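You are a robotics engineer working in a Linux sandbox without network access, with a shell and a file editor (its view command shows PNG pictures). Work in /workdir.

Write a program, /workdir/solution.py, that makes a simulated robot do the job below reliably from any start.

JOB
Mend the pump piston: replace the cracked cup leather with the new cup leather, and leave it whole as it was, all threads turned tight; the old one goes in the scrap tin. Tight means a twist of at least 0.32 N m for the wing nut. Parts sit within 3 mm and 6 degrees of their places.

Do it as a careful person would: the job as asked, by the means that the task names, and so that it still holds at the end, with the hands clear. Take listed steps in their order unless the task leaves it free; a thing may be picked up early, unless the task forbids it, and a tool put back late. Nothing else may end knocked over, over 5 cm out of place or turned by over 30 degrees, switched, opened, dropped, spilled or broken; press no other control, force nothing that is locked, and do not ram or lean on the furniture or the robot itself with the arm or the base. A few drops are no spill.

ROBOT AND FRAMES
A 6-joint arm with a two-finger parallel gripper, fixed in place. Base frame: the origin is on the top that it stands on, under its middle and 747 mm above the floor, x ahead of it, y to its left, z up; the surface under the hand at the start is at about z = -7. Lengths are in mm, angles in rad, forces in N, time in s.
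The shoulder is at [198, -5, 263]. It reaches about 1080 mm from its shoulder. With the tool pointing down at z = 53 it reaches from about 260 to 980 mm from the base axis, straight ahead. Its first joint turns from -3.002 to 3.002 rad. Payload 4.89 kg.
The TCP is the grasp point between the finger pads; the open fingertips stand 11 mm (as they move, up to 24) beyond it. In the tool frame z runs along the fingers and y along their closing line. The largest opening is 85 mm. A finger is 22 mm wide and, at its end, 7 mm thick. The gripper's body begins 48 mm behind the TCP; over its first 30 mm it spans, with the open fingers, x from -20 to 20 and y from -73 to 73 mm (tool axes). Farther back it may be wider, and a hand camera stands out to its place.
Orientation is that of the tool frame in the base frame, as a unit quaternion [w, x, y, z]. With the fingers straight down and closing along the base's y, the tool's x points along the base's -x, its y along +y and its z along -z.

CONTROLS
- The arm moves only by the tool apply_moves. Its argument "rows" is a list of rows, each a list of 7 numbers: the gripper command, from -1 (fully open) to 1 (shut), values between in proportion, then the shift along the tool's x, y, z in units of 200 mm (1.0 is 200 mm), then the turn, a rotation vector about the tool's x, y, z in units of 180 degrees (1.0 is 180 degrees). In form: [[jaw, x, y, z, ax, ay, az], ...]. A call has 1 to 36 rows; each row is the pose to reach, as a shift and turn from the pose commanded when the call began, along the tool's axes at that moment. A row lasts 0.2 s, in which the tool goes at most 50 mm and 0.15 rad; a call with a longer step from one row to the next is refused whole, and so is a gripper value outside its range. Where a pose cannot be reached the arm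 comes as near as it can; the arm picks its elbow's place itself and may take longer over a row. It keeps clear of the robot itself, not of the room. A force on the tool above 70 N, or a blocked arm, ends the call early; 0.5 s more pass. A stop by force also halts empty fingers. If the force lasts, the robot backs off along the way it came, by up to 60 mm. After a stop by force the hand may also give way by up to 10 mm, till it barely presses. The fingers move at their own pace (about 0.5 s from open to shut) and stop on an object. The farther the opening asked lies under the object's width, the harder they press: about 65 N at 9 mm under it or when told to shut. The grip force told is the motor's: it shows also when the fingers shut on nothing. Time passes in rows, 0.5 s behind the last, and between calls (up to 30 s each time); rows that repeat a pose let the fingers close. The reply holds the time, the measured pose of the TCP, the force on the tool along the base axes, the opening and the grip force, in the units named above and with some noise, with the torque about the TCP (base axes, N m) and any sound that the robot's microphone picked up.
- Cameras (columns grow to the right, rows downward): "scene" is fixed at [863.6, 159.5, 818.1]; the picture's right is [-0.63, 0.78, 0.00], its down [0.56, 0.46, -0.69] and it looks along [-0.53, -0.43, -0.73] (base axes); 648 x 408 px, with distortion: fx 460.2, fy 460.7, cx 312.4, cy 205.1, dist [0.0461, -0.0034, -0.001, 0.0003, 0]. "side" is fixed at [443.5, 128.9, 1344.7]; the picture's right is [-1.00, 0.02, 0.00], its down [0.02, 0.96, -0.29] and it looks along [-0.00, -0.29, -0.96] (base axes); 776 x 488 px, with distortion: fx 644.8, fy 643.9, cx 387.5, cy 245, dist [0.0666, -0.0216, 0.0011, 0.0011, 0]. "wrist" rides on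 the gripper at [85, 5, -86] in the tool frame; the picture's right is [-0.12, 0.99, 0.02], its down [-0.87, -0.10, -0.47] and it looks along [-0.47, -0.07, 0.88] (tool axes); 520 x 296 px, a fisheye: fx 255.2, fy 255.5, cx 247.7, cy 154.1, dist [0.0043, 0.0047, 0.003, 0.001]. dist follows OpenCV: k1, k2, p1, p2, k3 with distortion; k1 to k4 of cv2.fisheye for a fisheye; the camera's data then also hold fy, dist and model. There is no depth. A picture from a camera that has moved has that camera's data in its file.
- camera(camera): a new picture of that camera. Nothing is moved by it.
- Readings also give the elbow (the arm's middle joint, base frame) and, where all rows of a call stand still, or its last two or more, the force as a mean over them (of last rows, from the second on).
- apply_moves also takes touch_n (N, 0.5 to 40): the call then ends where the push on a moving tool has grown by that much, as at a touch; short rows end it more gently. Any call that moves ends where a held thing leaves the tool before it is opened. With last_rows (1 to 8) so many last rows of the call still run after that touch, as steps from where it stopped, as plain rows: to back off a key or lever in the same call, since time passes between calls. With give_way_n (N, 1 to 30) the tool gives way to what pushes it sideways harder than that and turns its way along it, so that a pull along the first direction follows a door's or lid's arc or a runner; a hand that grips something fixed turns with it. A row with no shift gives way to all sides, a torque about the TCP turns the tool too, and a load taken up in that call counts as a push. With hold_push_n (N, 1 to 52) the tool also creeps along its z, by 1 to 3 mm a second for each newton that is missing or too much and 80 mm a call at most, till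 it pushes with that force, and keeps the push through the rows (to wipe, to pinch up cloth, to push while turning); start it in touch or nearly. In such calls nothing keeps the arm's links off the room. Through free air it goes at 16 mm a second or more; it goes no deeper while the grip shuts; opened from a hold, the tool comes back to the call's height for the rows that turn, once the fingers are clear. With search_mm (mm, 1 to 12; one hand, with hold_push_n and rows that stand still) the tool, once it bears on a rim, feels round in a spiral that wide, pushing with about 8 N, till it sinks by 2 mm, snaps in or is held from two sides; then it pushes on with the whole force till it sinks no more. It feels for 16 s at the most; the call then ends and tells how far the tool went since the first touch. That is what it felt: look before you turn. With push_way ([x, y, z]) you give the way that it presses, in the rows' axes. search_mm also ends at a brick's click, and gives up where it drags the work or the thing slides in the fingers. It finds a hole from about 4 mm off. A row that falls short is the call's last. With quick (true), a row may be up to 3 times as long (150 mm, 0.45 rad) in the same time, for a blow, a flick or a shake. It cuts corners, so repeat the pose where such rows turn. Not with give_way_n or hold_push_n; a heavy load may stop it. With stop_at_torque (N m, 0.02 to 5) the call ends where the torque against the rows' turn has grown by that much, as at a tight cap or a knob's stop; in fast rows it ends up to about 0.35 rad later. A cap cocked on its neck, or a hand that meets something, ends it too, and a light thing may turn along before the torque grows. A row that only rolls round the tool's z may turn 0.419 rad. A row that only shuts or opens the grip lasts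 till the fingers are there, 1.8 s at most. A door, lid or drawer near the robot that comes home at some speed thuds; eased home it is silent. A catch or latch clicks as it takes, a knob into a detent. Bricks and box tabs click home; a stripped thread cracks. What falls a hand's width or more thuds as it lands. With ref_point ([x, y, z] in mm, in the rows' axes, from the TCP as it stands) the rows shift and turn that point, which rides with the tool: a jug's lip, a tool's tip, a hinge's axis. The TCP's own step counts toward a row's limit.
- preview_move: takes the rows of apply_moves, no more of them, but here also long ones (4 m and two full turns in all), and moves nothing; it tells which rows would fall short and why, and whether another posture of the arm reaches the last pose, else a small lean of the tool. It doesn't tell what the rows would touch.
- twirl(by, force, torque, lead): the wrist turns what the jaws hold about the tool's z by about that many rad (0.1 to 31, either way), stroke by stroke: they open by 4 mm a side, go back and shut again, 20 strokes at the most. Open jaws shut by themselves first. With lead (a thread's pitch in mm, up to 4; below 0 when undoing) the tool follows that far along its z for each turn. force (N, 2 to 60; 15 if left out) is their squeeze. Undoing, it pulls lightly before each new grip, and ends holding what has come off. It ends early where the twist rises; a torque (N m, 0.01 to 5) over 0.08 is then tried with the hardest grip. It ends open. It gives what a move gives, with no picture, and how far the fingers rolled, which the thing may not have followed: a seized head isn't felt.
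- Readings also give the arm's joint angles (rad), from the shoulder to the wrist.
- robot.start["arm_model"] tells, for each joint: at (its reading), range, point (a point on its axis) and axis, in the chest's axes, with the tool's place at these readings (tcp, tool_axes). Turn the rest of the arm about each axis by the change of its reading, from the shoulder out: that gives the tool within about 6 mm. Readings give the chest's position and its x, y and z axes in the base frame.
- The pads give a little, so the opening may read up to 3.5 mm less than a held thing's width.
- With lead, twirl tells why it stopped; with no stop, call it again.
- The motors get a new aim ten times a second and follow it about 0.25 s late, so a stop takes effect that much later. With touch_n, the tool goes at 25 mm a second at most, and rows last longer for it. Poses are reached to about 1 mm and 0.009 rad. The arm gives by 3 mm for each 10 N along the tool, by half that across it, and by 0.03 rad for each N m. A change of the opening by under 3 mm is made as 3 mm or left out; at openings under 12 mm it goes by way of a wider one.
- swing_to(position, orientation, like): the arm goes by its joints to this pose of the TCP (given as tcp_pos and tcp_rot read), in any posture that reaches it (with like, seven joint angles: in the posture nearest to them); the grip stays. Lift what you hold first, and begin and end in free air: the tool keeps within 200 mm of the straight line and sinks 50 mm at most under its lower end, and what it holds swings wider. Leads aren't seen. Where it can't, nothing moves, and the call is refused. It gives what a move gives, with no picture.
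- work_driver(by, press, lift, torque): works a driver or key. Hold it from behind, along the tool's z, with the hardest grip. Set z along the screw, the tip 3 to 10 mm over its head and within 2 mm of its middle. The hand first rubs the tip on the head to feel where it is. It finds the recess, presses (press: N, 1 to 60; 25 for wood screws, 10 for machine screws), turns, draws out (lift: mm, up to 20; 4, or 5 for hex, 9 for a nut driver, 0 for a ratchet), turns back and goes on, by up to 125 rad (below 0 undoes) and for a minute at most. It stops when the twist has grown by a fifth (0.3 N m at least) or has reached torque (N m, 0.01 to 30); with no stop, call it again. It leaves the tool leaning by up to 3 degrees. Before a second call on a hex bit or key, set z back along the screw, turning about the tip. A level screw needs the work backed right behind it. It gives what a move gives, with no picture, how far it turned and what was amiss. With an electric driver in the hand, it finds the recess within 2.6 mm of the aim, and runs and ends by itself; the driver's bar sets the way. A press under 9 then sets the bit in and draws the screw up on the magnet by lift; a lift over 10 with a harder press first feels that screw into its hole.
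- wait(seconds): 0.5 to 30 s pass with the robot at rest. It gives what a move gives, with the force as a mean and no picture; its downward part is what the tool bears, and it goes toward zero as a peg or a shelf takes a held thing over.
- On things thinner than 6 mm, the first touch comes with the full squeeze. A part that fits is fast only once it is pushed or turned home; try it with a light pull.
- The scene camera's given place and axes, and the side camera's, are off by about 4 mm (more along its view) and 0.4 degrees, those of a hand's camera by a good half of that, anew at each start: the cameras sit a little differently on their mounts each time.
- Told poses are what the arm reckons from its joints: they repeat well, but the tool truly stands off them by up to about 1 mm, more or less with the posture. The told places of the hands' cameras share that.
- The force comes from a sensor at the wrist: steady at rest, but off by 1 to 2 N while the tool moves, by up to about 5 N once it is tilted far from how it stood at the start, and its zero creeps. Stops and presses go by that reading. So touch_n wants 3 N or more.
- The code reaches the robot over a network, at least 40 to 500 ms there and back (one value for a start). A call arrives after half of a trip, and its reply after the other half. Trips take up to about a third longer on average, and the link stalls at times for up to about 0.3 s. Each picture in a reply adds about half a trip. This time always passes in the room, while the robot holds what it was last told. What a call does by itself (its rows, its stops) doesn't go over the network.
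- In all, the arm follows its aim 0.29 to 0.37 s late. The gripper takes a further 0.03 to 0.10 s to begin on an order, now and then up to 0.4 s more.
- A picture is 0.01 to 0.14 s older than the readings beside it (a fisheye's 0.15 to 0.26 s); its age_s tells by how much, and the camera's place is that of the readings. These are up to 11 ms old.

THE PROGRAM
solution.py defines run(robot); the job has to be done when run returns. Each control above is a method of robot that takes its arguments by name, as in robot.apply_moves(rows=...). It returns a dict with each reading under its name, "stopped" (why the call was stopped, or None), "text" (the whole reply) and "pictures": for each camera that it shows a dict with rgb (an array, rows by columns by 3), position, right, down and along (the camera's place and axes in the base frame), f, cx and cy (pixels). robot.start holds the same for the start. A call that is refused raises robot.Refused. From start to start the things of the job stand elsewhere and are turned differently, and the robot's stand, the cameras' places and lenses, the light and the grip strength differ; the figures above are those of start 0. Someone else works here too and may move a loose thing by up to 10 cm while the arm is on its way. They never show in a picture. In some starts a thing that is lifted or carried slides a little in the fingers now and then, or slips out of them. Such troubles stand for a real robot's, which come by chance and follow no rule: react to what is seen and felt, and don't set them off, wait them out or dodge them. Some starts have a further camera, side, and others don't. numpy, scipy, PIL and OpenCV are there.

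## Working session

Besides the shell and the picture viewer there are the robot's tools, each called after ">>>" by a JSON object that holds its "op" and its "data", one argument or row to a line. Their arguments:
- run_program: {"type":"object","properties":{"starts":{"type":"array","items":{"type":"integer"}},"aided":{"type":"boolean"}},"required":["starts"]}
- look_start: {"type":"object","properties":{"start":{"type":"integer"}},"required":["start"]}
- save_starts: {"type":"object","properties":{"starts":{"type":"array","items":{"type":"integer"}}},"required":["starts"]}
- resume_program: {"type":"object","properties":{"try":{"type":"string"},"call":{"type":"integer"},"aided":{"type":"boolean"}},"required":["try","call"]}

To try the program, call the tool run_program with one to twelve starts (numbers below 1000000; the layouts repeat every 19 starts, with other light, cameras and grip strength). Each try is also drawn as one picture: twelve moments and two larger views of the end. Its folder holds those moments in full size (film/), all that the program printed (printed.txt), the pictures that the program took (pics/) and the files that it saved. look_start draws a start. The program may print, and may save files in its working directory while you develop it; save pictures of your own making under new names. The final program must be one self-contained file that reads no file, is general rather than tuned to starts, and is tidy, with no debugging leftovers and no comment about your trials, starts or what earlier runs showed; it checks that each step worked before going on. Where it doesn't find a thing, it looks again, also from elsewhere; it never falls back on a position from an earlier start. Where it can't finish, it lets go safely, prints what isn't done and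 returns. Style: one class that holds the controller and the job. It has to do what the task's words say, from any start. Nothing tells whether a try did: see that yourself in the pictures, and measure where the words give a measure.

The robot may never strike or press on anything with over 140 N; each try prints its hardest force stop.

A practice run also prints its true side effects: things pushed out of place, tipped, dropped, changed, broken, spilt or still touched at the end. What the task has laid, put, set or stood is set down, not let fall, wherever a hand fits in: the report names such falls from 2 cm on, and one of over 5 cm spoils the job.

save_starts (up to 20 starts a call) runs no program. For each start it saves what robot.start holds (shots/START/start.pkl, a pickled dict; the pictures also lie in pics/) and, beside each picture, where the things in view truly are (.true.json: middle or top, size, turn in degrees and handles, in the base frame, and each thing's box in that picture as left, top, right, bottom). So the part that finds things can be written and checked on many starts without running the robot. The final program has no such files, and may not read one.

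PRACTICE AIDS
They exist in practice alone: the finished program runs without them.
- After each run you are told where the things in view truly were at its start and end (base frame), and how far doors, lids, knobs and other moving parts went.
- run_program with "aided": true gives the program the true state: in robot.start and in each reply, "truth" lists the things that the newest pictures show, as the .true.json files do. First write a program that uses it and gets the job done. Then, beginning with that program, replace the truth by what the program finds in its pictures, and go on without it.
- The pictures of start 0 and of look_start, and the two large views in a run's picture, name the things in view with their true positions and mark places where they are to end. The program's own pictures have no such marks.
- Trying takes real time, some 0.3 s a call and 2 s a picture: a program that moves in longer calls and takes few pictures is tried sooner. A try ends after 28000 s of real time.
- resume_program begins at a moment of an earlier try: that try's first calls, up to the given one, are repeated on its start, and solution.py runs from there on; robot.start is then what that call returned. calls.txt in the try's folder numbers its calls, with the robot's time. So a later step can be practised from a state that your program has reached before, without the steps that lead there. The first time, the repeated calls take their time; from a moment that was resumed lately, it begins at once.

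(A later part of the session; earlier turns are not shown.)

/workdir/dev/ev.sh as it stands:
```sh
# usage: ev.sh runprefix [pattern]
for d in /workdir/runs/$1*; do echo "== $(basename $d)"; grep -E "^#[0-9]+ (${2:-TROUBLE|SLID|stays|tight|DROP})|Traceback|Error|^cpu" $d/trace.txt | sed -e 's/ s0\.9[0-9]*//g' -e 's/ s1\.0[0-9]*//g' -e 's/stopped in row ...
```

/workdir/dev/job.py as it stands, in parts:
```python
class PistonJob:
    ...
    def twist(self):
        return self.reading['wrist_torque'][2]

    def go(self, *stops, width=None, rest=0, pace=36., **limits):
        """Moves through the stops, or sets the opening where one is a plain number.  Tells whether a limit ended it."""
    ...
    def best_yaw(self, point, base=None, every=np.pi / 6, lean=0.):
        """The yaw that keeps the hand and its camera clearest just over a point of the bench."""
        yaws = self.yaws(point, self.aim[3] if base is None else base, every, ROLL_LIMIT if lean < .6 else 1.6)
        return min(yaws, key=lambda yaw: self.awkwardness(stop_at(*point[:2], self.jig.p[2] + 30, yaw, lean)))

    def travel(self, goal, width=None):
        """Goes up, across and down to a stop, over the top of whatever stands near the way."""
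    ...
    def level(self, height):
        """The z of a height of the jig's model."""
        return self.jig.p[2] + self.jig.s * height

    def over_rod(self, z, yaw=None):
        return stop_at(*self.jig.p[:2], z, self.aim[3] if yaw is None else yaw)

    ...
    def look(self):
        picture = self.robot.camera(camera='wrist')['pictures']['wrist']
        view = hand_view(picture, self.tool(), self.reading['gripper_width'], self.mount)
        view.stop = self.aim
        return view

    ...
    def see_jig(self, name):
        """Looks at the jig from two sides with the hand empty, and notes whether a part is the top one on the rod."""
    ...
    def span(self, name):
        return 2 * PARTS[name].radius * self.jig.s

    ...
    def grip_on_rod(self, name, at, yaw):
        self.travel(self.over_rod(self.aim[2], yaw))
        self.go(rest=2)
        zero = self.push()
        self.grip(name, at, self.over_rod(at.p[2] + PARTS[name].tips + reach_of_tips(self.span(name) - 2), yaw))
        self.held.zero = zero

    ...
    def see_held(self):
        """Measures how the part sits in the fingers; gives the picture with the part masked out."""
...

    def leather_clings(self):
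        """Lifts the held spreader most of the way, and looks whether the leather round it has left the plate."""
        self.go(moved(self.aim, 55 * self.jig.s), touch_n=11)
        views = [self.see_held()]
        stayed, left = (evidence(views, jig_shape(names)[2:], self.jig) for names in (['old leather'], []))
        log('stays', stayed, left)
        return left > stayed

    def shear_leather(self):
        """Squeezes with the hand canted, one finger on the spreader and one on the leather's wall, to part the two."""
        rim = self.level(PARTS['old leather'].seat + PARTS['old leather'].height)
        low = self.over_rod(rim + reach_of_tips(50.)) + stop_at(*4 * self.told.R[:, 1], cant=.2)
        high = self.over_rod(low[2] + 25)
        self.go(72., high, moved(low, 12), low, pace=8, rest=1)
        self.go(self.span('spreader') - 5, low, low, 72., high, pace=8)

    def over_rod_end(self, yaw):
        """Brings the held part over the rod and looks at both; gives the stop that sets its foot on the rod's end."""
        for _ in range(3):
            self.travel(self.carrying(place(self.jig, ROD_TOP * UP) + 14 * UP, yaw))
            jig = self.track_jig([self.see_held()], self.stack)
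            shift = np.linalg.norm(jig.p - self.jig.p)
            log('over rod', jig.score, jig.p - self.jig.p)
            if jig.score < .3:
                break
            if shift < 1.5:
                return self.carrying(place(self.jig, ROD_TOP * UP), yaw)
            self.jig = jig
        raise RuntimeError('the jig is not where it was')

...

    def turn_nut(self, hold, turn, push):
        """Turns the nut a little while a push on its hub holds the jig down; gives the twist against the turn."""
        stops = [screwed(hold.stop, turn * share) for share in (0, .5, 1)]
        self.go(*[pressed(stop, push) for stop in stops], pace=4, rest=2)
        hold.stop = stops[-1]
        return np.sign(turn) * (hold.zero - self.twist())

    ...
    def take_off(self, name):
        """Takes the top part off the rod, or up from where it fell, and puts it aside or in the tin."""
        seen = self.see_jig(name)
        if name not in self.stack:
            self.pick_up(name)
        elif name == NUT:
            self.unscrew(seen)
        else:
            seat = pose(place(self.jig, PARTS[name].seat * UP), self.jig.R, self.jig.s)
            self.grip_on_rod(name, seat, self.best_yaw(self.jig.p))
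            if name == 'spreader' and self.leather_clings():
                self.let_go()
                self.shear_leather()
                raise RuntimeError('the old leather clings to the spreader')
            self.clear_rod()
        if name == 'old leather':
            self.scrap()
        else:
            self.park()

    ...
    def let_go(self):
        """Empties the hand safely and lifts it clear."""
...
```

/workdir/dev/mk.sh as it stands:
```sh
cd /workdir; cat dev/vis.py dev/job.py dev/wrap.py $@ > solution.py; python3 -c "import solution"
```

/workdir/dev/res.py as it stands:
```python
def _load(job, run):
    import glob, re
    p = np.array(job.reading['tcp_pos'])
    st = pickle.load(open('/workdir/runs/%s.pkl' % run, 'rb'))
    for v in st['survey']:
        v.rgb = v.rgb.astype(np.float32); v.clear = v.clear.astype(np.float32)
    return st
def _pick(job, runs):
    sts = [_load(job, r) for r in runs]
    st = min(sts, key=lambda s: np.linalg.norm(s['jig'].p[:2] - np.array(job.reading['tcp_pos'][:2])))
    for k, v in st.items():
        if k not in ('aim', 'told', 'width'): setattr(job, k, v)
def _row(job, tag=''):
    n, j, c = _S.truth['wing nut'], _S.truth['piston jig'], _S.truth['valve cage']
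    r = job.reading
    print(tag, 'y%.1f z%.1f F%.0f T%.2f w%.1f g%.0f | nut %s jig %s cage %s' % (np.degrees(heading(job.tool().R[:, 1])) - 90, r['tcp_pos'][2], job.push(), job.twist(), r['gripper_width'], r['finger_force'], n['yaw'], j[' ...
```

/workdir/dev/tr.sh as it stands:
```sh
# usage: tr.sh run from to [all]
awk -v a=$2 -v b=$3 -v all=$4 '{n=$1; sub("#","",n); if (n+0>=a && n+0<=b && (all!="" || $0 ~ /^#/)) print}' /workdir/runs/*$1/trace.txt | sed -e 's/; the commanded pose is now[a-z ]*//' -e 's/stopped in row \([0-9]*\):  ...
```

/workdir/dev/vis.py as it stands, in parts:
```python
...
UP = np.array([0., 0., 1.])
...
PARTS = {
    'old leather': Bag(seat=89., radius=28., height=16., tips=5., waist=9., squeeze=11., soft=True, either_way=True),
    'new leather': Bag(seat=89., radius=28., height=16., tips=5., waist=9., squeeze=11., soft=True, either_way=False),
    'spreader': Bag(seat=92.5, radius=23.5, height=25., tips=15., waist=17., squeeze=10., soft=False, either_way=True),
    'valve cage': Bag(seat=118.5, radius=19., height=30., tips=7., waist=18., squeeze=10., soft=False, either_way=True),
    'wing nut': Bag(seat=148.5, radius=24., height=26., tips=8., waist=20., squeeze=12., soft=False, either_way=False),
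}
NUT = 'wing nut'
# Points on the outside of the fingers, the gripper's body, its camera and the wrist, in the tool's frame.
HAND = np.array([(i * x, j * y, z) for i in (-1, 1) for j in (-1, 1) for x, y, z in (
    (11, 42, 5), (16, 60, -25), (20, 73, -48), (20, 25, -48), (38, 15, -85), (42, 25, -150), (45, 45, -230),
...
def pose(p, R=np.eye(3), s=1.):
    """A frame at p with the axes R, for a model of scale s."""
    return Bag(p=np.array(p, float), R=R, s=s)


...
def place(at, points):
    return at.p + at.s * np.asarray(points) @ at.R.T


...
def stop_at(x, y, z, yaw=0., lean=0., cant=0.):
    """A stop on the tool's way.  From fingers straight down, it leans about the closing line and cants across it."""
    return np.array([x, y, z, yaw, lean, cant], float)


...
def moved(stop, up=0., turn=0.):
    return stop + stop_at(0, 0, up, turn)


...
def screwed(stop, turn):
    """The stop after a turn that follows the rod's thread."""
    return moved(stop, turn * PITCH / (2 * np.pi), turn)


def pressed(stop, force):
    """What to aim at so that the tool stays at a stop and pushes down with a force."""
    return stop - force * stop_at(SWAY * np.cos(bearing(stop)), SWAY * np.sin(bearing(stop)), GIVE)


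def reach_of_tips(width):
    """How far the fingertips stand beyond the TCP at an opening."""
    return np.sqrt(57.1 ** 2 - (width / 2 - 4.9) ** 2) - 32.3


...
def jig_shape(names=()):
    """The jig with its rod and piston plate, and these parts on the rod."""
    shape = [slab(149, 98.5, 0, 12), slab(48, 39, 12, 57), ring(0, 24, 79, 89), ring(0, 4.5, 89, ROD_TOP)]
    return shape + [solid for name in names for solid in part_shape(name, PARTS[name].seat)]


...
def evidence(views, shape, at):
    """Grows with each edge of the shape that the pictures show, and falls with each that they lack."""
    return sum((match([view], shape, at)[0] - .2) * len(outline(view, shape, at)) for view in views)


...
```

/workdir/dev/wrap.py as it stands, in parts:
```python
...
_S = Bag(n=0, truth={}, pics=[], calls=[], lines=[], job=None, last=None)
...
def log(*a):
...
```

```bash
cd /workdir && python3 - <<'E'
def sub(s, a, b, n=1):
    assert s.count(a) == n, (a, s.count(a))
    return s.replace(a, b)
j = open('dev/job.py').read()
a, b = j.index("    def leather_clings("), j.index("    def over_rod_end(")
j = j[:a] + '''    def lifts_alone(self):
        """Lifts the held spreader or leather most of the way, and looks whether the part under it has stayed."""
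        self.go(moved(self.aim, 55 * self.jig.s), touch_n=11)
        views = [self.see_held()]
        bare, clad = (evidence(views, jig_shape(names)[2:], self.jig) for names in ([], ['old leather']))
        log('stays', self.held.name[:3], bare, clad)
        return clad > max(bare, 0.) if self.held.name == 'spreader' else bare > 10

    def shear(self, height):
        """Cants the hand and squeezes with one finger over a height of the stack and one under it, to part it there."""
        low = self.over_rod(self.level(height) + reach_of_tips(50.)) + stop_at(*4 * self.told.R[:, 1], cant=.2)
        high = self.over_rod(low[2] + 25)
        self.go(74., high, moved(low, 12), low, pace=8, rest=1)
        self.go(self.span('spreader') - 5, low, low, 74., high, pace=8)

''' + j[b:]
j = sub(j, '''            if name == 'spreader' and self.leather_clings():
                self.let_go()
                self.shear_leather()
                raise RuntimeError('the old leather clings to the spreader')
''', '''            if name in JOINTS and not self.lifts_alone():
                self.let_go()
                self.shear(JOINTS[name])
                raise RuntimeError(f'the {name} clings to the part under it')
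''')
open('dev/job.py', 'w').write(j)
v = open('dev/vis.py').read()
v = sub(v, "NUT = 'wing nut'\n", "NUT = 'wing nut'\nJOINTS = {'spreader': 105., 'old leather': 89.}  # the old leather's rim and foot, where it may cling to its neighbours\n")
open('dev/vis.py', 'w').write(v)
E
cat > dev/x7.py <<'E'
def _dev(job):
    _pick(job, ['033_start99/state_102', '033_start102/state_104'])
    job.held = None; job.shunned = []
    name = 'old leather'
    for i in range(3):
        job.see_jig('spreader')
        seat = pose(place(job.jig, PARTS[name].seat * UP), job.jig.R, job.jig.s)
        job.grip_on_rod(name, seat, job.best_yaw(job.jig.p))
        ok = job.lifts_alone()
        print(ok, [_S.truth[n]['foot_top_z'][0] for n in ('brass spreader','cracked cup leather','piston plate')])
        job.let_go()
        if ok and i: break
        job.shear(89.); job.shunned.append(job.aim)
E
sh dev/mk.sh dev/res.py dev/x7.py
```

```text
(no output)
```

>>> {"op": "resume_program", "data": {
  "try": "runs/033_start99",
  "call": 106,
  "aided": true
}}

```text
start 99: the program ran to its end; ended at 327 s after 31 calls; force stops 0; side effects: none; picture: runs/042_start99/film.png
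truly, at the start (base frame, mm): piston jig middle [507.0, -274.0, 66.0], turned -154.0 degrees; piston plate middle [507.0, -274.0, 69.0], turned -154.0 degrees; cup leather middle [714.0, -259.0, 9.0], turned -80.0 degrees; brass spreader middle [507.0, -274.0, 90.0], turned -154.0 degrees; valve cage middle [507.0, -274.0, 116.0], turned -154.0 degrees; wing nut middle [507.0, -274.0, 142.0], turned -154.0 degrees; cracked cup leather middle [507.0, -274.0, 81.0], turned -154.0 degrees; scrap tin top [199.0, -295.0, -4.0], turned 171.0 degrees; spares board middle [697.0, -214.0, -3.0], turned 162.0 degrees
truly, at the end (base frame, mm): piston jig middle [507.0, -274.0, 66.0], turned -150.0 degrees; piston plate middle [507.0, -274.0, 69.0], turned -150.0 degrees; cup leather middle [714.0, -259.0, 9.0], turned -80.0 degrees; brass spreader middle [370.0, -161.0, 8.0], turned -153.0 degrees; valve cage middle [552.0, -104.0, 6.0], turned -120.0 degrees; wing nut middle [447.0, -110.0, 4.0], turned 106.0 degrees; cracked cup leather middle [370.0, -161.0, -1.0], turned -153.0 degrees; scrap tin top [199.0, -295.0, -4.0], turned 171.0 degrees; spares board middle [697.0, -214.0, -3.0], turned 162.0 degrees; scrap tin middle [199.0, -295.0, 7.0], turned 171.0 degrees; frog game leaflet middle [776.0, -534.0, 119.0], turned -174.0 degrees; pump piston leaflet middle [179.0, -555.0, 119.0], turned 179.0 degrees
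True [127.0, 124.0, 65.0]
olution.py", line 980, in grip_on_rod
    self.grip(name, at, self.over_rod(at.p[2] + PARTS[name].tips + reach_of_tips(self.span(name) - 2), yaw))
    ~~~~~~~~~^^^^^^^^^^^^^^^^^^^^^^^^^^^^^^^^^^^^^^^^^^^^^^^^^^^^^^^^^^^^^^^^^^^^^^^^^^^^^^^^^^^^^^^^^^^^^^^
  File "solution.py", line 974, in grip
    self.close(name, at)
    ~~~~~~~~~~^^^^^^^^^^
  File "solution.py", line 993, in close
    self.check_grip()
    ~~~~~~~~~~~~~~~^^
  File "solution.py", line 1004, in check_grip
    raise RuntimeError(f'the {self.held.name} is not in the fingers')
RuntimeError: the old leather is not in the fingers
```

```bash
cd /workdir && grep -h "shear\|stays\|close " runs/042_start99/trace.txt | cut -c1-170; sh dev/mk.sh
```

```text
   9 t276 close r3 p[508.1 -273.7 100.4] y-104.5 j1.02 F[-0.44 0.09 0.82] T[-0.02 0.03 -0.01] w52.2 g35  
#11 stays old 62.5 28.7
   19 t303 shear r32 p[511.7 -274.5 96.1] y-104.7 j1.07 F[-0.30 0.10 -0.10] T[0.01 -0.04 0.00] w74.4 g0  
   20 t306 shear r8 p[507.8 -273.7 120.9] y-104.5 j1.02 F[0.20 -0.30 -0.20] T[0.03 0.01 -0.01] w74.0 g0  
   30 t326 close r3 p[508.6 -274.1 101.5] y-173.7 j2.23 F[-0.18 0.09 0.46] T[-0.04 -0.03 0.01] w41.1 g0  
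```

```bash
cd /workdir && python3 - <<'E'
j = open('dev/job.py').read()
a='''        self.go(74., high, moved(low, 12), low, pace=8, rest=1)
'''
assert a in j
j=j.replace(a,'''        self.travel(high, width=74.)
        self.go(moved(low, 12), low, pace=8, rest=1)
''')
open('dev/job.py', 'w').write(j)
E
sh dev/mk.sh
```

```text
(no output)
```

>>> {"op": "run_program", "data": {
  "starts": [103,107,108,109,110,111,112,113],
  "aided": true
}}

```text
start 103: the program ran to its end; ended at 859 s after 367 calls; force stops 0; side effects: none; picture: runs/043_start103/film.png
truly, at the start (base frame, mm): piston jig middle [155.0, 515.0, 67.0], turned -137.0 degrees; piston plate middle [155.0, 515.0, 70.0], turned -137.0 degrees; cup leather middle [49.0, 715.0, 8.0], turned -131.0 degrees; brass spreader middle [155.0, 515.0, 91.0], turned -137.0 degrees; valve cage middle [155.0, 515.0, 118.0], turned -137.0 degrees; wing nut middle [155.0, 515.0, 144.0], turned -137.0 degrees; cracked cup leather middle [155.0, 515.0, 83.0], turned -137.0 degrees; scrap tin top [11.0, 335.0, -4.0], turned -96.0 degrees; spares board middle [49.0, 710.0, -4.0], turned -138.0 degrees
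truly, at the end (base frame, mm): piston jig middle [155.0, 518.0, 67.0], turned -138.0 degrees; piston plate middle [156.0, 518.0, 70.0], turned -122.0 degrees; cup leather middle [156.0, 518.0, 83.0], turned -133.0 degrees; brass spreader middle [156.0, 518.0, 91.0], turned -168.0 degrees; valve cage middle [155.0, 517.0, 118.0], turned -137.0 degrees; wing nut middle [155.0, 518.0, 144.0], turned -156.0 degrees; cracked cup leather middle [8.0, 336.0, 3.0], turned -154.0 degrees; scrap tin top [11.0, 335.0, -4.0], turned -96.0 degrees; spares board middle [49.0, 710.0, -4.0], turned -138.0 degrees; scrap tin middle [11.0, 335.0, 7.0], turned -96.0 degrees; frog game leaflet middle [424.0, 746.0, 126.0], turned -92.0 degrees

start 107: the program ran to its end; ended at 746 s after 325 calls; force stops 0; side effects: none; picture: runs/043_start107/film.png
truly, at the start (base frame, mm): piston jig middle [253.0, -448.0, 78.0], turned -59.0 degrees; piston plate middle [253.0, -448.0, 82.0], turned -59.0 degrees; cup leather middle [319.0, -198.0, 16.0], turned 150.0 degrees; brass spreader middle [253.0, -448.0, 104.0], turned -59.0 degrees; valve cage middle [253.0, -448.0, 131.0], turned -59.0 degrees; wing nut middle [253.0, -448.0, 159.0], turned -59.0 degrees; cracked cup leather middle [253.0, -448.0, 95.0], turned -59.0 degrees; scrap tin top [262.0, -684.0, 4.0], turned -85.0 degrees; frog game leaflet middle [619.0, -223.0, 129.0], turned -97.0 degrees; spares board middle [300.0, -212.0, 4.0], turned -103.0 degrees
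truly, at the end (base frame, mm): piston jig middle [254.0, -452.0, 78.0], turned -59.0 degrees; piston plate middle [254.0, -452.0, 82.0], turned -60.0 degrees; cup leather middle [254.0, -451.0, 95.0], turned 150.0 degrees; brass spreader middle [254.0, -452.0, 103.0], turned -60.0 degrees; valve cage middle [253.0, -452.0, 131.0], turned -31.0 degrees; wing nut middle [254.0, -452.0, 159.0], turned -115.0 degrees; cracked cup leather middle [266.0, -684.0, 12.0], turned 82.0 degrees; scrap tin top [262.0, -684.0, 4.0], turned -85.0 degrees; scrap tin middle [262.0, -684.0, 15.0], turned -85.0 degrees; spares board middle [300.0, -212.0, 4.0], turned -103.0 degrees; pump piston leaflet middle [504.0, -718.0, 129.0], turned -84.0 degrees

start 108: the program ran to its end; ended at 606 s after 306 calls; force stops 0; side effects: none; picture: runs/043_start108/film.png
truly, at the start (base frame, mm): piston jig middle [501.0, -296.0, 76.0], turned -134.0 degrees; piston plate middle [501.0, -296.0, 80.0], turned -134.0 degrees; cup leather middle [679.0, -173.0, 15.0], turned 43.0 degrees; brass spreader middle [501.0, -296.0, 101.0], turned -134.0 degrees; valve cage middle [501.0, -296.0, 129.0], turned -134.0 degrees; wing nut middle [501.0, -296.0, 156.0], turned -134.0 degrees; cracked cup leather middle [501.0, -296.0, 93.0], turned -134.0 degrees; scrap tin top [317.0, -227.0, 3.0], turned -141.0 degrees
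truly, at the end (base frame, mm): piston jig middle [500.0, -294.0, 76.0], turned -135.0 degrees; piston plate middle [500.0, -294.0, 80.0], turned -135.0 degrees; cup leather middle [500.0, -294.0, 92.0], turned 12.0 degrees; brass spreader middle [499.0, -294.0, 101.0], turned -134.0 degrees; valve cage middle [499.0, -293.0, 128.0], turned -165.0 degrees; wing nut middle [500.0, -294.0, 156.0], turned -157.0 degrees; cracked cup leather middle [316.0, -226.0, 11.0], turned -78.0 degrees; scrap tin top [318.0, -227.0, 3.0], turned -141.0 degrees; scrap tin middle [318.0, -227.0, 15.0], turned -141.0 degrees; spares board middle [688.0, -193.0, 3.0], turned 157.0 degrees; pump piston leaflet middle [304.0, -592.0, 132.0], turned -172.0 degrees

start 109: the program ran to its end; ended at 691 s after 345 calls; force stops 0; side effects: none; picture: runs/043_start109/film.png
truly, at the start (base frame, mm): piston jig middle [431.0, -372.0, 77.0], turned 113.0 degrees; piston plate middle [431.0, -372.0, 80.0], turned 113.0 degrees; cup leather middle [609.0, -338.0, 15.0], turned 92.0 degrees; brass spreader middle [431.0, -372.0, 102.0], turned 113.0 degrees; valve cage middle [431.0, -372.0, 129.0], turned 113.0 degrees; wing nut middle [431.0, -372.0, 156.0], turned 113.0 degrees; cracked cup leather middle [431.0, -372.0, 93.0], turned 113.0 degrees; scrap tin top [169.0, -334.0, 3.0], turned 151.0 degrees
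truly, at the end (base frame, mm): piston jig middle [433.0, -375.0, 77.0], turned 111.0 degrees; piston plate middle [433.0, -376.0, 80.0], turned 110.0 degrees; cup leather middle [433.0, -376.0, 93.0], turned 31.0 degrees; brass spreader middle [432.0, -375.0, 101.0], turned 51.0 degrees; valve cage middle [433.0, -376.0, 129.0], turned 85.0 degrees; wing nut middle [433.0, -375.0, 156.0], turned 38.0 degrees; cracked cup leather middle [167.0, -337.0, 11.0], turned 120.0 degrees; scrap tin top [169.0, -335.0, 3.0], turned 151.0 degrees; spares board middle [590.0, -383.0, 3.0], turned -166.0 degrees; pump piston leaflet middle [232.0, -580.0, 126.0], turned 180.0 degrees; scrap tin middle [169.0, -335.0, 15.0], turned 151.0 degrees

start 110: the program ran to its end; ended at 712 s after 322 calls; force stops 0; side effects: none; picture: runs/043_start110/film.png
truly, at the start (base frame, mm): piston jig middle [447.0, -413.0, 75.0], turned 155.0 degrees; piston plate middle [447.0, -413.0, 78.0], turned 155.0 degrees; cup leather middle [673.0, -249.0, 13.0], turned 28.0 degrees; brass spreader middle [447.0, -413.0, 100.0], turned 155.0 degrees; valve cage middle [447.0, -413.0, 127.0], turned 155.0 degrees; wing nut middle [447.0, -413.0, 155.0], turned 155.0 degrees; cracked cup leather middle [447.0, -413.0, 91.0], turned 155.0 degrees; scrap tin top [187.0, -276.0, 0.0], turned 172.0 degrees; pump piston leaflet middle [64.0, -539.0, 127.0], turned 178.0 degrees; scrap tin middle [187.0, -276.0, 11.0], turned 172.0 degrees
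truly, at the end (base frame, mm): piston jig middle [445.0, -414.0, 75.0], turned 155.0 degrees; piston plate middle [445.0, -414.0, 78.0], turned 154.0 degrees; cup leather middle [445.0, -413.0, 91.0], turned -2.0 degrees; brass spreader middle [445.0, -414.0, 99.0], turned 142.0 degrees; valve cage middle [445.0, -414.0, 127.0], turned 142.0 degrees; wing nut middle [445.0, -414.0, 154.0], turned 124.0 degrees; cracked cup leather middle [187.0, -278.0, 8.0], turned 160.0 degrees; scrap tin top [187.0, -276.0, 0.0], turned 172.0 degrees; frog game leaflet middle [690.0, -637.0, 127.0], turned 180.0 degrees; spares board middle [684.0, -279.0, 1.0], turned -158.0 degrees; scrap tin middle [187.0, -276.0, 11.0], turned 172.0 degrees

start 111: the program ran to its end; ended at 696 s after 347 calls; force stops 0; side effects: none; picture: runs/043_start111/film.png
truly, at the start (base frame, mm): piston jig middle [485.0, -176.0, 71.0], turned 179.0 degrees; piston plate middle [485.0, -176.0, 74.0], turned 179.0 degrees; cup leather middle [780.0, -326.0, 8.0], turned 16.0 degrees; brass spreader middle [485.0, -176.0, 96.0], turned 179.0 degrees; valve cage middle [485.0, -176.0, 123.0], turned 179.0 degrees; wing nut middle [485.0, -176.0, 151.0], turned 179.0 degrees; cracked cup leather middle [485.0, -176.0, 87.0], turned 179.0 degrees; scrap tin top [254.0, -306.0, -3.0], turned -175.0 degrees; spares board middle [733.0, -266.0, -3.0], turned 171.0 degrees; scrap tin middle [254.0, -306.0, 8.0], turned -175.0 degrees
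truly, at the end (base frame, mm): piston jig middle [486.0, -177.0, 71.0], turned 178.0 degrees; piston plate middle [487.0, -177.0, 74.0], turned 178.0 degrees; cup leather middle [486.0, -177.0, 87.0], turned 44.0 degrees; brass spreader middle [486.0, -177.0, 96.0], turned -121.0 degrees; valve cage middle [487.0, -177.0, 123.0], turned -92.0 degrees; wing nut middle [486.0, -177.0, 151.0], turned 146.0 degrees; cracked cup leather middle [254.0, -308.0, 5.0], turned -164.0 degrees; scrap tin top [254.0, -306.0, -3.0], turned -175.0 degrees; scrap tin middle [254.0, -306.0, 8.0], turned -175.0 degrees; spares board middle [733.0, -266.0, -3.0], turned 172.0 degrees

start 112: the program ran to its end; ended at 889 s after 398 calls; force stops 0; side effects: none; picture: runs/043_start112/film.png
truly, at the start (base frame, mm): piston jig middle [533.0, -278.0, 73.0], turned -150.0 degrees; piston plate middle [533.0, -278.0, 76.0], turned -150.0 degrees; cup leather middle [725.0, -230.0, 12.0], turned -89.0 degrees; brass spreader middle [533.0, -278.0, 98.0], turned -150.0 degrees; valve cage middle [533.0, -278.0, 125.0], turned -150.0 degrees; wing nut middle [533.0, -278.0, 152.0], turned -150.0 degrees; cracked cup leather middle [533.0, -278.0, 89.0], turned -150.0 degrees; scrap tin top [320.0, -301.0, -1.0], turned -176.0 degrees; spares board middle [700.0, -167.0, 0.0], turned 158.0 degrees
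truly, at the end (base frame, mm): piston jig middle [538.0, -277.0, 73.0], turned -159.0 degrees; piston plate middle [538.0, -278.0, 76.0], turned -160.0 degrees; cup leather middle [538.0, -277.0, 89.0], turned -102.0 degrees; brass spreader middle [537.0, -277.0, 97.0], turned 163.0 degrees; valve cage middle [538.0, -277.0, 125.0], turned -107.0 degrees; wing nut middle [538.0, -277.0, 152.0], turned 143.0 degrees; cracked cup leather middle [321.0, -304.0, 7.0], turned -136.0 degrees; scrap tin top [320.0, -301.0, -1.0], turned -176.0 degrees; spares board middle [700.0, -167.0, 0.0], turned 159.0 degrees; scrap tin middle [320.0, -301.0, 10.0], turned -176.0 degrees; frog game leaflet middle [802.0, -559.0, 136.0], turned -177.0 degrees

start 113: the program ran to its end; ended at 795 s after 378 calls; force stops 0; side effects: none; picture: runs/043_start113/film.png
truly, at the start (base frame, mm): piston jig middle [196.0, 512.0, 73.0], turned -52.0 degrees; piston plate middle [196.0, 512.0, 76.0], turned -52.0 degrees; cup leather middle [216.0, 665.0, 15.0], turned 179.0 degrees; brass spreader middle [196.0, 512.0, 97.0], turned -52.0 degrees; valve cage middle [196.0, 512.0, 123.0], turned -52.0 degrees; wing nut middle [196.0, 512.0, 150.0], turned -52.0 degrees; cracked cup leather middle [196.0, 512.0, 88.0], turned -52.0 degrees; scrap tin top [261.0, 270.0, 2.0], turned -84.0 degrees; pump piston leaflet middle [512.0, 184.0, 134.0], turned -93.0 degrees; scrap tin middle [261.0, 270.0, 13.0], turned -84.0 degrees
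truly, at the end (base frame, mm): piston jig middle [194.0, 514.0, 73.0], turned -56.0 degrees; piston plate middle [194.0, 514.0, 76.0], turned -59.0 degrees; cup leather middle [194.0, 514.0, 88.0], turned -157.0 degrees; brass spreader middle [194.0, 514.0, 97.0], turned -148.0 degrees; valve cage middle [194.0, 514.0, 123.0], turned -56.0 degrees; wing nut middle [194.0, 514.0, 149.0], turned 86.0 degrees; cracked cup leather middle [259.0, 268.0, 10.0], turned 149.0 degrees; scrap tin top [261.0, 270.0, 2.0], turned -84.0 degrees; spares board middle [185.0, 681.0, 3.0], turned -93.0 degrees; scrap tin middle [261.0, 270.0, 13.0], turned -84.0 degrees
```

```bash
cd /workdir && W=110 sh dev/ev.sh 043; cat runs/043_start112/printed.txt; ls runs/043_start112
```

```text
== 043_start103
#117 stays spr 0.13 26.1
#134 stays old 48.4 14.8
#306 tight 0.03 0.03 0.00 | piston jig [156 517] z-8 y-137 t0 | wing nut [156 517] z132 y92 t0
#336 tight 0.03 0.03 0.00 | piston jig [156 517] z-8 y-137 t0 | wing nut [156 517] z132 y-81 t0
#359 tight 0.62 0.62 0.00 | piston jig [155 518] z-8 y-138 t0 | wing nut [155 518] z132 y-156 t0
cpu 21
== 043_start107
#103 stays spr -0.08 34.0
#120 stays old 51.5 8.05
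#294 tight 0.06 0.06 0.00 | piston jig [254 -451] z-1 y-58 t0 | wing nut [254 -451] z146 y-48 t0
#317 tight 0.74 0.74 0.00 | piston jig [254 -452] z-1 y-59 t0 | wing nut [254 -452] z146 y-115 t0
cpu 21
== 043_start108
#101 stays spr 2.82 29.2
#118 stays old 48.2 15.6
#266 tight 0.05 0.05 0.00 | piston jig [500 -295] z-1 y-135 t0 | wing nut [500 -295] z143 y-2 t0
#298 tight 0.69 0.69 0.00 | piston jig [500 -294] z-1 y-135 t0 | wing nut [500 -294] z143 y-157 t0
cpu 21
== 043_start109
#108 stays spr 14.5 47.3
#125 stays old 49.0 10.2
#128 SLID 0.52 0.61
#279 tight 0.04 0.04 0.00 | piston jig [432 -374] z-1 y113 t0 | wing nut [432 -374] z144 y-27 t0
#310 tight 0.05 0.05 0.00 | piston jig [432 -375] z-1 y113 t0 | wing nut [432 -375] z143 y150 t0
#337 tight 0.65 0.65 0.00 | piston jig [433 -375] z-1 y111 t0 | wing nut [433 -375] z143 y38 t0
cpu 23
== 043_start110
#98 stays spr 5.13 12.8
#115 stays old 55.3 15.9
#267 tight 0.05 0.05 0.00 | piston jig [445 -413] z-3 y155 t0 | wing nut [445 -413] z142 y-31 t0
#298 tight 0.12 0.12 0.00 | piston jig [445 -414] z-3 y155 t0 | wing nut [445 -414] z142 y148 t0
#313 tight 0.33 0.51 0.28 | piston jig [445 -414] z-3 y155 t0 | wing nut [445 -414] z142 y124 t0
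cpu 21
== 043_start111
#109 stays spr 29.8 53.1
#127 stays old 50.6 18.9
#130 SLID 0.66 0.76
#306 tight 0.10 0.10 0.00 | piston jig [487 -177] z-8 y180 t0 | wing nut [487 -177] z138 y175 t0
#320 tight 0.17 0.30 0.22 | piston jig [487 -177] z-8 y180 t0 | wing nut [487 -177] z138 y153 t0
#320 TROUBLE the jig turns with the wing nut wing nut | wing nut [487 -177] z138 y153 t0
#339 tight 0.69 0.69 0.00 | piston jig [486 -177] z-8 y178 t0 | wing nut [486 -177] z138 y146 t0
cpu 22
== 043_start112
#101 TROUBLE the valve cage is not in the fingers valve cage | valve cage [571 -110] z-5 y-116 t0
#150 stays spr 7.82 27.4
#167 stays old 54.9 22.2
#223 TROUBLE the held thing left the tool; the commanded pose is now the measured one valve cage | valve cage 
#339 tight 0.03 0.03 0.00 | piston jig [536 -278] z-5 y-150 t0 | wing nut [536 -278] z140 y-12 t0
#371 tight 0.21 0.22 0.11 | piston jig [537 -278] z-5 y-151 t0 | wing nut [537 -278] z139 y169 t0
#389 tight 0.61 0.61 0.00 | piston jig [538 -277] z-5 y-159 t0 | wing nut [538 -277] z139 y143 t0
cpu 29
== 043_start113
#99 stays spr -38.4 -56.5
#106 TROUBLE the spreader clings to the part under it spreader | spreader [197 513] z85 y-45 t0
#125 stays spr 51.4 25.1
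#132 TROUBLE the spreader clings to the part under it spreader | spreader [197 514] z85 y-52 t0
#150 stays spr -4.17 37.5
#167 stays old 44.4 8.88
#326 tight 0.02 0.02 0.00 | piston jig [196 515] z-2 y-51 t0 | wing nut [196 515] z138 y-87 t0
#358 tight 0.31 0.31 0.00 | piston jig [196 515] z-2 y-51 t0 | wing nut [196 515] z137 y93 t0
#370 tight 1.16 1.16 0.00 | piston jig [194 514] z-2 y-56 t0 | wing nut [194 514] z137 y86 t0
cpu 23
calls.txt
film
film.png
log.pkl
pics
printed.txt
solution.py
state_0.pkl
state_101.pkl
state_139.pkl
state_156.pkl
state_177.pkl
state_18.pkl
state_196.pkl
state_215.pkl
state_223.pkl
state_250.pkl
state_272.pkl
state_34.pkl
state_85.pkl
trace.txt
```

View /workdir/runs/043_start112/film.png

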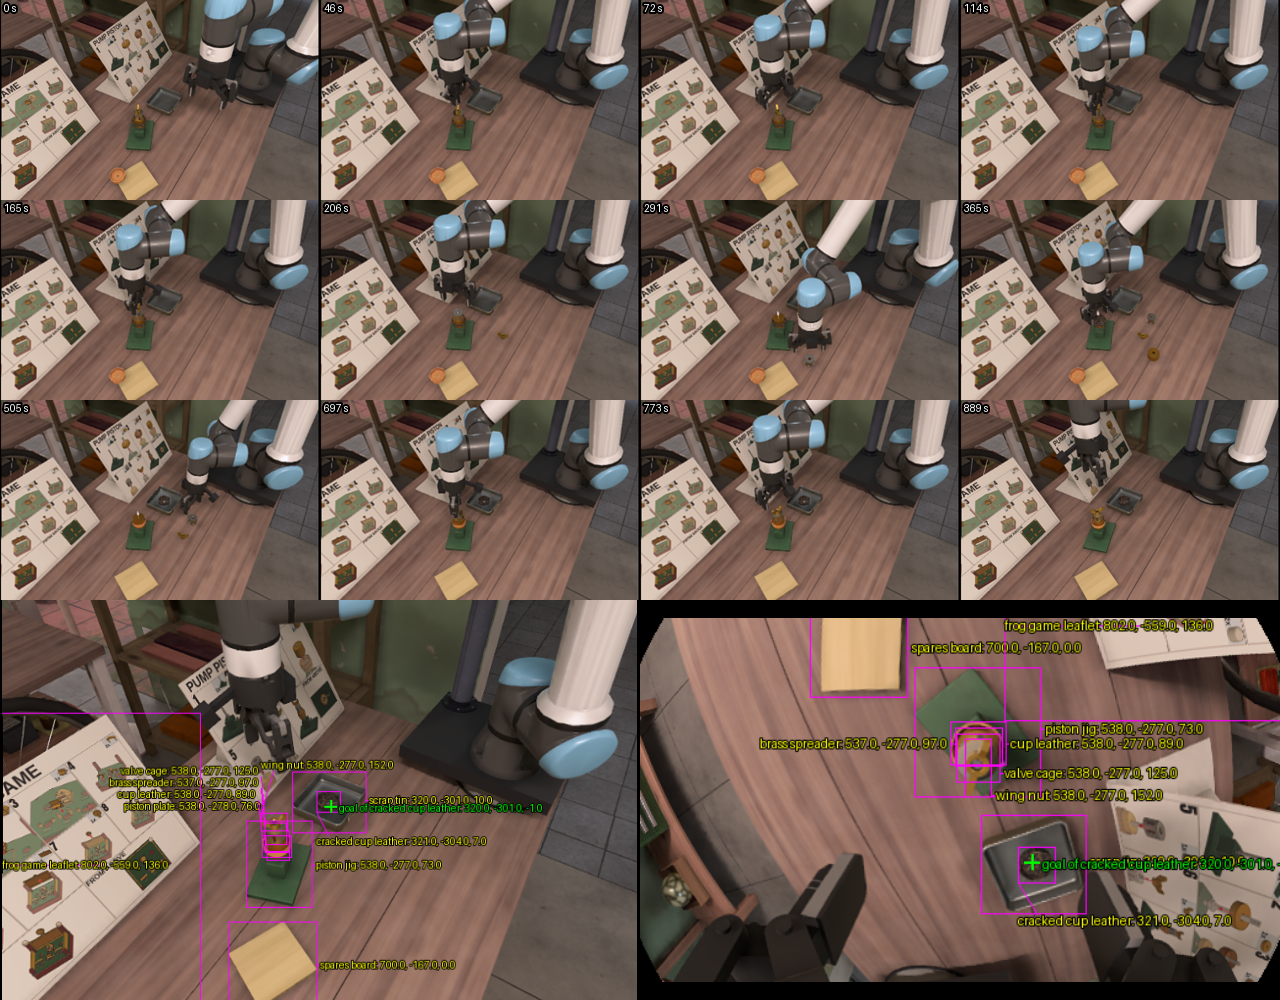

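```bash
cd /workdir && f(){ sh dev/tr.sh $1 $2 $3 all | grep "turn_nut\|leave\|tight\|bear_on_nut r3" | sed -e 's/ t[0-9]* / /' -e 's/turn_nut //' -e 's/ j[-0-9.]*//' | cut -c1-110; echo; }; f 043_start110 293 313; f 043_start111 302 339; f 043_start113 350 370; f 043_start112 362 389
```

```text
   293 r5 p[445.7 -413.9 180.0] y-185.7 F[1.93 3.00 27.0] T[0.28 0.24 0.06] w6.0 g30  
   294 r5 p[445.7 -414.0 180.0] y-195.1 F[1.32 3.59 26.7] T[0.05 -0.02 0.07] w6.0 g30  
   295 r5 p[445.7 -413.9 180.0] y-203.8 F[1.01 4.06 29.0] T[0.11 0.03 0.09] w6.0 g30  
   296 r5 p[445.7 -413.9 179.9] y-212.3 F[3.21 2.88 30.9] T[0.09 0.04 0.13] w6.0 g30  
   297 leave_nut r7 p[444.9 -414.6 180.2] y-212.3 F[1.47 1.67 -0.20] T[-0.06 0.10 0.01] w14.0 g0  
#298 tight 0.12 0.12 0.00 | pistonig [445 -414] z-3 y155 | wing nut [445 -414] z142 y148 t0
   307 bear_on_nut r3 p[445.9 -414.2 180.5] y-32.2 F[1.14 1.52 0.42] T[0.26 0.38 0.00] w6.0 g30  
   308 r7 p[445.7 -414.0 180.1] y-40.4 F[2.56 1.66 19.7] T[0.03 0.08 0.51] w6.4 g30  
   309 r8 p[445.7 -413.9 179.8] y-43.5 F[3.44 3.56 46.5] T[0.26 0.24 0.14] w6.0 g30  
   310 r5 p[445.7 -413.9 179.8] y-50.7 F[3.87 3.16 46.6] T[0.36 0.27 0.22] w6.0 g31  
   311 r5 p[445.7 -413.9 179.8] y-56.7 F[3.60 3.40 46.6] T[0.11 0.10 0.33] w6.0 g30  
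   312 leave_nut r9 p[444.9 -414.7 180.4] y-57.6 F[1.55 1.38 0.00] T[-0.01 0.17 0.00] w14.0 g0  
#313 tight 0.33 0.51 0.28 | pistonig [445 -414] z-3 y155 | wing nut [445 -414] z142 y124 t0

   302 r5 p[486.1 -175.9 176.1] y-168.9 F[-0.24 3.16 34.8] T[0.06 0.37 0.07] w6.0 g94  
   303 r5 p[486.2 -175.9 176.1] y-177.0 F[0.26 3.54 34.7] T[-0.01 0.46 0.07] w6.0 g93  
   304 r5 p[486.2 -176.0 176.1] y-185.3 F[0.05 3.57 34.8] T[0.02 0.49 0.08] w6.0 g93  
   305 leave_nut r7 p[486.6 -176.4 176.1] y-185.8 F[-0.24 0.30 0.21] T[0.07 0.11 0.00] w14.0 g0  
#306 tight 0.10 0.10 0.00 | pistonig [487 -177] z-8 y180 | wing nut [487 -177] z138 y175 t0
   315 bear_on_nut r3 p[486.4 -176.7 176.0] y-5.2 F[-0.16 0.78 2.04] T[0.13 1.34 -0.18] w6.0 g93  
   316 r7 p[486.5 -176.8 175.9] y-13.7 F[-2.25 0.76 25.6] T[0.28 0.38 0.31] w6.0 g93  
   317 r8 p[486.5 -176.7 175.8] y-19.0 F[-2.23 0.12 54.1] T[0.18 0.49 0.13] w6.0 g94  
   318 r5 p[486.6 -176.7 175.8] y-26.6 F[-1.67 -0.50 54.3] T[0.32 0.50 0.18] w6.0 g92  
   319 leave_nut r9 p[487.1 -176.8 175.7] y-27.2 F[0.01 0.12 1.62] T[-0.03 0.04 0.00] w14.0 g0  
#320 tight 0.17 0.30 0.22 | pistonig [487 -177] z-8 y180 | wing nut [487 -177] z138 y153 t0
   336 bear_on_nut r3 p[486.9 -177.0 175.7] y-26.5 F[0.52 0.71 1.90] T[0.23 0.41 -0.06] w6.0 g93  
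   337 r7 p[486.5 -177.2 175.8] y-34.0 F[0.71 -0.17 22.2] T[0.41 0.75 0.70] w6.0 g93  
   338 leave_nut r6 p[486.7 -177.0 175.8] y-35.5 F[-0.26 -0.35 -0.01] T[0.08 0.08 0.01] w14.0 g0  
#339 tight 0.69 0.69 0.00 | pistonig [486 -177] z-8 y178 | wing nut [486 -177] z138 y146 t0

   350 r5 p[196.5 514.1 174.8] y-42.8 F[5.58 -3.82 28.4] T[-0.07 -0.04 0.06] w5.8 g72  
   351 r5 p[196.3 514.0 174.7] y-52.0 F[4.93 -4.11 28.8] T[-0.18 0.13 0.11] w5.8 g72  
   352 r5 p[196.3 514.0 174.7] y-59.7 F[2.74 -2.65 35.4] T[-0.16 0.04 0.10] w5.8 g72  
   353 r5 p[196.1 513.9 174.7] y-68.1 F[2.98 -1.38 33.8] T[-0.30 0.10 0.17] w5.8 g72  
   354 r5 p[196.2 513.9 174.4] y-75.2 F[4.32 -2.41 42.7] T[-0.23 0.09 0.18] w5.8 g72  
   355 r5 p[196.1 513.9 174.4] y-82.0 F[2.99 -3.58 45.1] T[-0.33 0.06 0.26] w5.8 g72  
   356 r5 p[196.0 513.9 174.4] y-87.2 F[3.49 -3.59 49.9] T[-0.31 0.10 0.31] w5.8 g72  
   357 leave_nut r9 p[196.0 515.4 174.9] y-87.8 F[0.26 -0.84 1.38] T[-0.01 0.01 -0.01] w14.0 g0  
#358 tight 0.31 0.31 0.00 | pistonig [196 515] z-2 y-51 | wing nut [196 515] z137 y93 t0
   367 bear_on_nut r3 p[195.5 515.8 175.0] y-267.2 F[1.99 -0.23 1.43] T[0.24 -0.05 0.01] w5.8 g72  
   368 r7 p[194.5 515.0 174.9] y85.6 F[0.73 0.32 21.6] T[-0.39 -0.08 1.16] w6.1 g72  
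   369 leave_nut r6 p[195.0 515.9 175.0] y83.7 F[0.05 0.35 0.86] T[-0.02 -0.06 0.00] w14.0 g0  
#370 tight 1.16 1.16 0.00 | pistonig [194 514] z-2 y-56 | wing nut [194 514] z137 y86 t0

   362 r5 p[535.3 -277.8 176.9] y-135.2 F[-2.31 1.06 27.4] T[-0.07 0.26 0.06] w5.5 g61  
   363 r5 p[535.4 -277.7 176.8] y-143.5 F[-0.58 -0.67 29.3] T[-0.05 0.32 0.07] w5.9 g61  
   364 r5 p[535.4 -277.7 176.7] y-151.8 F[-1.06 -0.74 31.6] T[0.08 0.34 0.07] w5.9 g61  
   365 r5 p[535.4 -277.6 176.7] y-160.2 F[-1.25 -0.26 31.4] T[-0.08 0.27 0.07] w5.9 g61  
   366 r5 p[535.3 -277.5 176.7] y-168.6 F[-2.15 -1.18 31.1] T[0.21 0.03 0.07] w5.9 g61  
   367 r5 p[535.3 -277.4 176.6] y-176.8 F[-1.77 -1.11 31.6] T[0.25 -0.02 0.12] w5.9 g61  
   368 r5 p[535.3 -277.4 176.6] y-184.4 F[-2.98 -0.09 36.5] T[0.17 0.15 0.20] w5.9 g61  
   369 r6 p[535.3 -277.2 176.6] y-190.6 F[-4.02 -0.33 47.0] T[0.25 0.15 0.19] w5.9 g61  
   370 leave_nut r9 p[536.2 -277.7 177.0] y-191.0 F[-1.36 0.22 0.22] T[-0.01 -0.17 -0.01] w14.1 g0  
#371 tight 0.21 0.22 0.11 | pistonig [537 -278] z-5 y-151 | wing nut [537 -278] z139 y169 t0
   380 bear_on_nut r3 p[537.1 -277.6 177.0] y-10.7 F[-0.70 -1.12 0.22] T[-0.10 -0.20 0.05] w5.9 g61  
   381 r7 p[537.0 -277.2 176.6] y-19.0 F[-0.57 -0.03 20.3] T[0.10 0.05 0.44] w5.9 g61  
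   382 r8 p[537.0 -277.2 176.5] y-21.6 F[-1.07 0.50 47.5] T[0.15 0.11 0.25] w5.9 g62  
   383 r5 p[536.9 -277.2 176.5] y-26.8 F[-0.88 -0.03 47.2] T[0.34 0.44 0.37] w5.9 g61  
   384 r5 p[536.9 -277.2 176.4] y-30.4 F[-1.57 0.18 47.1] T[0.10 0.06 0.43] w5.9 g62  
   385 r5 p[536.8 -277.2 176.4] y-32.5 F[-2.14 -0.21 47.1] T[0.51 0.40 0.50] w5.9 g62  
   386 r5 p[536.9 -277.1 176.5] y-34.7 F[-2.53 0.67 47.4] T[0.32 0.08 0.55] w5.9 g61  
   387 r5 p[536.9 -277.3 176.4] y-37.1 F[-1.93 0.45 47.4] T[0.26 0.33 0.59] w5.9 g62  
   388 leave_nut r9 p[537.4 -277.2 176.8] y-37.9 F[-0.70 -0.39 0.51] T[0.05 -0.11 0.00] w12.9 g0  
#389 tight 0.61 0.61 0.00 | pistonig [538 -277] z-5 y-159 | wing nut [538 -277] z139 y143 t0
```

```bash
cd /workdir && for s in 107 108 109 110 111 112 113; do sh dev/tr.sh 043_start$s 20 40 all | grep "turn_nut" | sed -e 's/.*T\[[^ ]* [^ ]* \([^]]*\)\].*/\1/' | tr '\n' ' '; echo; done; ls runs/043_start111/*.pkl | tr '\n' ' '
cat > dev/x9.py <<'E'
def _dev(job):
    _pick(job, ['043_start111/state_320'])
    job.held = None; job.width = 0.
    job.look()
    hold = Bag(stop=job.aim, zero=0.)
    def steps(tag, n, step, push):
        out = []
        for _ in range(n):
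            t = job.turn_nut(hold, step, push) if step else (job.go(pressed(hold.stop, push), pace=4, rest=10), job.twist())[1]
            out.append('%.0f:%.2f(%.0f,%.0f)' % (np.degrees(hold.stop[3]) + 180, t, _S.truth['wing nut']['yaw'], _S.truth['piston jig']['yaw']))
        print(tag, *out)
    steps('press', 1, 0, 22)
    steps('a22', 8, -.04, 22)
    steps('wait', 2, 0, 22)
    steps('b22', 3, -.04, 22)
    job.go(hold.stop, hold.stop, hold.stop, 14., pace=4); job.go(moved(hold.stop, 30), rest=20); job.go(hold.stop, pace=5, rest=2); job.go(0., rest=2)
    steps('press', 2, 0, 50)
    steps('c50', 12, -.03, 50)
    job.go(hold.stop, hold.stop, hold.stop, 14., pace=4); job.go(moved(hold.stop, 30), rest=20); job.go(hold.stop, pace=5, rest=2); job.go(0., rest=2)
    steps('d50', 14, .03, 50)
E
sh dev/mk.sh dev/res.py dev/x9.py
```

```text
-0.39 -0.07 -0.06 -0.06 
-0.37 -0.05 -0.06 0.02 
-0.05 -0.06 -0.05 
-0.43 -0.06 -0.06 -0.07 
-0.47 -0.07 -0.07 -0.05 
-0.54 -0.07 -0.05 -0.07 
-0.06 -0.05 -0.04 
runs/043_start111/log.pkl runs/043_start111/state_0.pkl runs/043_start111/state_115.pkl runs/043_start111/state_137.pkl runs/043_start111/state_169.pkl runs/043_start111/state_18.pkl runs/043_start111/state_189.pkl runs/043_start111/state_208.pkl runs/043_start111/state_230.pkl runs/043_start111/state_320.pkl runs/043_start111/state_33.pkl runs/043_start111/state_83.pkl runs/043_start111/state_98.pkl 
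```

>>> {"op": "resume_program", "data": {
  "try": "runs/043_start111",
  "call": 315,
  "aided": true
}}

```text
start 111: the program ran to its end; ended at 745 s after 51 calls; force stops 0; side effects: pp nut is still touched; picture: runs/044_start111/film.png
truly, at the start (base frame, mm): piston jig middle [485.0, -176.0, 71.0], turned 179.0 degrees; piston plate middle [485.0, -176.0, 74.0], turned 179.0 degrees; cup leather middle [780.0, -326.0, 8.0], turned 16.0 degrees; brass spreader middle [485.0, -176.0, 96.0], turned 179.0 degrees; valve cage middle [485.0, -176.0, 123.0], turned 179.0 degrees; wing nut middle [485.0, -176.0, 151.0], turned 179.0 degrees; cracked cup leather middle [485.0, -176.0, 87.0], turned 179.0 degrees; scrap tin top [254.0, -306.0, -3.0], turned -175.0 degrees; spares board middle [733.0, -266.0, -3.0], turned 171.0 degrees; scrap tin middle [254.0, -306.0, 8.0], turned -175.0 degrees
truly, at the end (base frame, mm): piston jig middle [486.0, -176.0, 71.0], turned 178.0 degrees; piston plate middle [486.0, -176.0, 74.0], turned 178.0 degrees; cup leather middle [486.0, -176.0, 87.0], turned 44.0 degrees; brass spreader middle [485.0, -176.0, 96.0], turned -122.0 degrees; valve cage middle [486.0, -176.0, 123.0], turned -93.0 degrees; wing nut middle [486.0, -176.0, 151.0], turned 151.0 degrees; cracked cup leather middle [254.0, -308.0, 5.0], turned -164.0 degrees; scrap tin top [254.0, -306.0, -3.0], turned -175.0 degrees; spares board middle [733.0, -266.0, -3.0], turned 172.0 degrees; scrap tin middle [254.0, -306.0, 8.0], turned -175.0 degrees; pump piston leaflet middle [254.0, -556.0, 132.0], turned -164.0 degrees
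press 175:0.01(175,180)
a22 173:0.21(173,180) 170:0.22(171,180) 168:0.23(169,180) 166:0.25(166,180) 163:0.20(164,180) 161:0.20(162,180) 159:0.27(160,180) 157:0.21(157,179)
wait 157:0.02(157,179) 157:-0.03(157,179)
b22 154:0.38(155,179) 152:0.18(153,179) 150:0.47(151,178)
press 150:0.15(150,178) 150:0.09(150,178)
c50 148:0.20(149,178) 146:0.25(147,178) 144:0.26(145,178) 143:0.32(144,178) 141:0.23(142,178) 139:0.23(140,178) 138:0.21(138,178) 136:0.24(137,178) 134:0.26(135,178) 132:0.23(133,178) 131:0.27(132,178) 129:0.30(130,178)
d50 131:0.26(130,178) 132:0.45(131,178) 134:0.32(133,178) 136:0.29(135,178) 138:0.26(136,178) 139:0.27(138,178) 141:0.24(139,178) 143:0.26(141,178) 144:0.23(143,178) 146:0.23(144,178) 148:0.18(146,178) 150:0.16(148,178) 151:0.12(150,178) 153:0.12(151,178)
```

```bash
cd /workdir && cat > dev/x9.py <<'E'
def _dev(job):
    _pick(job, ['043_start111/state_320', '043_start110/state_18'])
    job.held = None; job.width = 0.
    job.look()
    hold = Bag(stop=job.aim, zero=0.)
    def steps(tag, n, step, push):
        out = []
        for _ in range(n):
            hold.stop = screwed(hold.stop, step)
            job.go(pressed(screwed(hold.stop, -step / 2), push), pressed(hold.stop, push))
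            j = _S.truth['piston jig']['yaw']
            out.append('%.0f:%.2f%s' % ((_S.truth['wing nut']['yaw'] - j + 270) % 360 - 270, job.twist(), '(j%.0f)' % j if j != hold.j else '') + ('SOUND' if 'crack' in job.reading['text'] else ''))
            hold.j = j
        print(tag, *out)
    hold.j = 0
    job.go(pressed(hold.stop, 50), pace=4, rest=2)
    steps('on', 36, -.06, 50)
    steps('off', 24, .06, 50)
E
sh dev/mk.sh dev/res.py dev/x9.py
```

```text
(no output)
```

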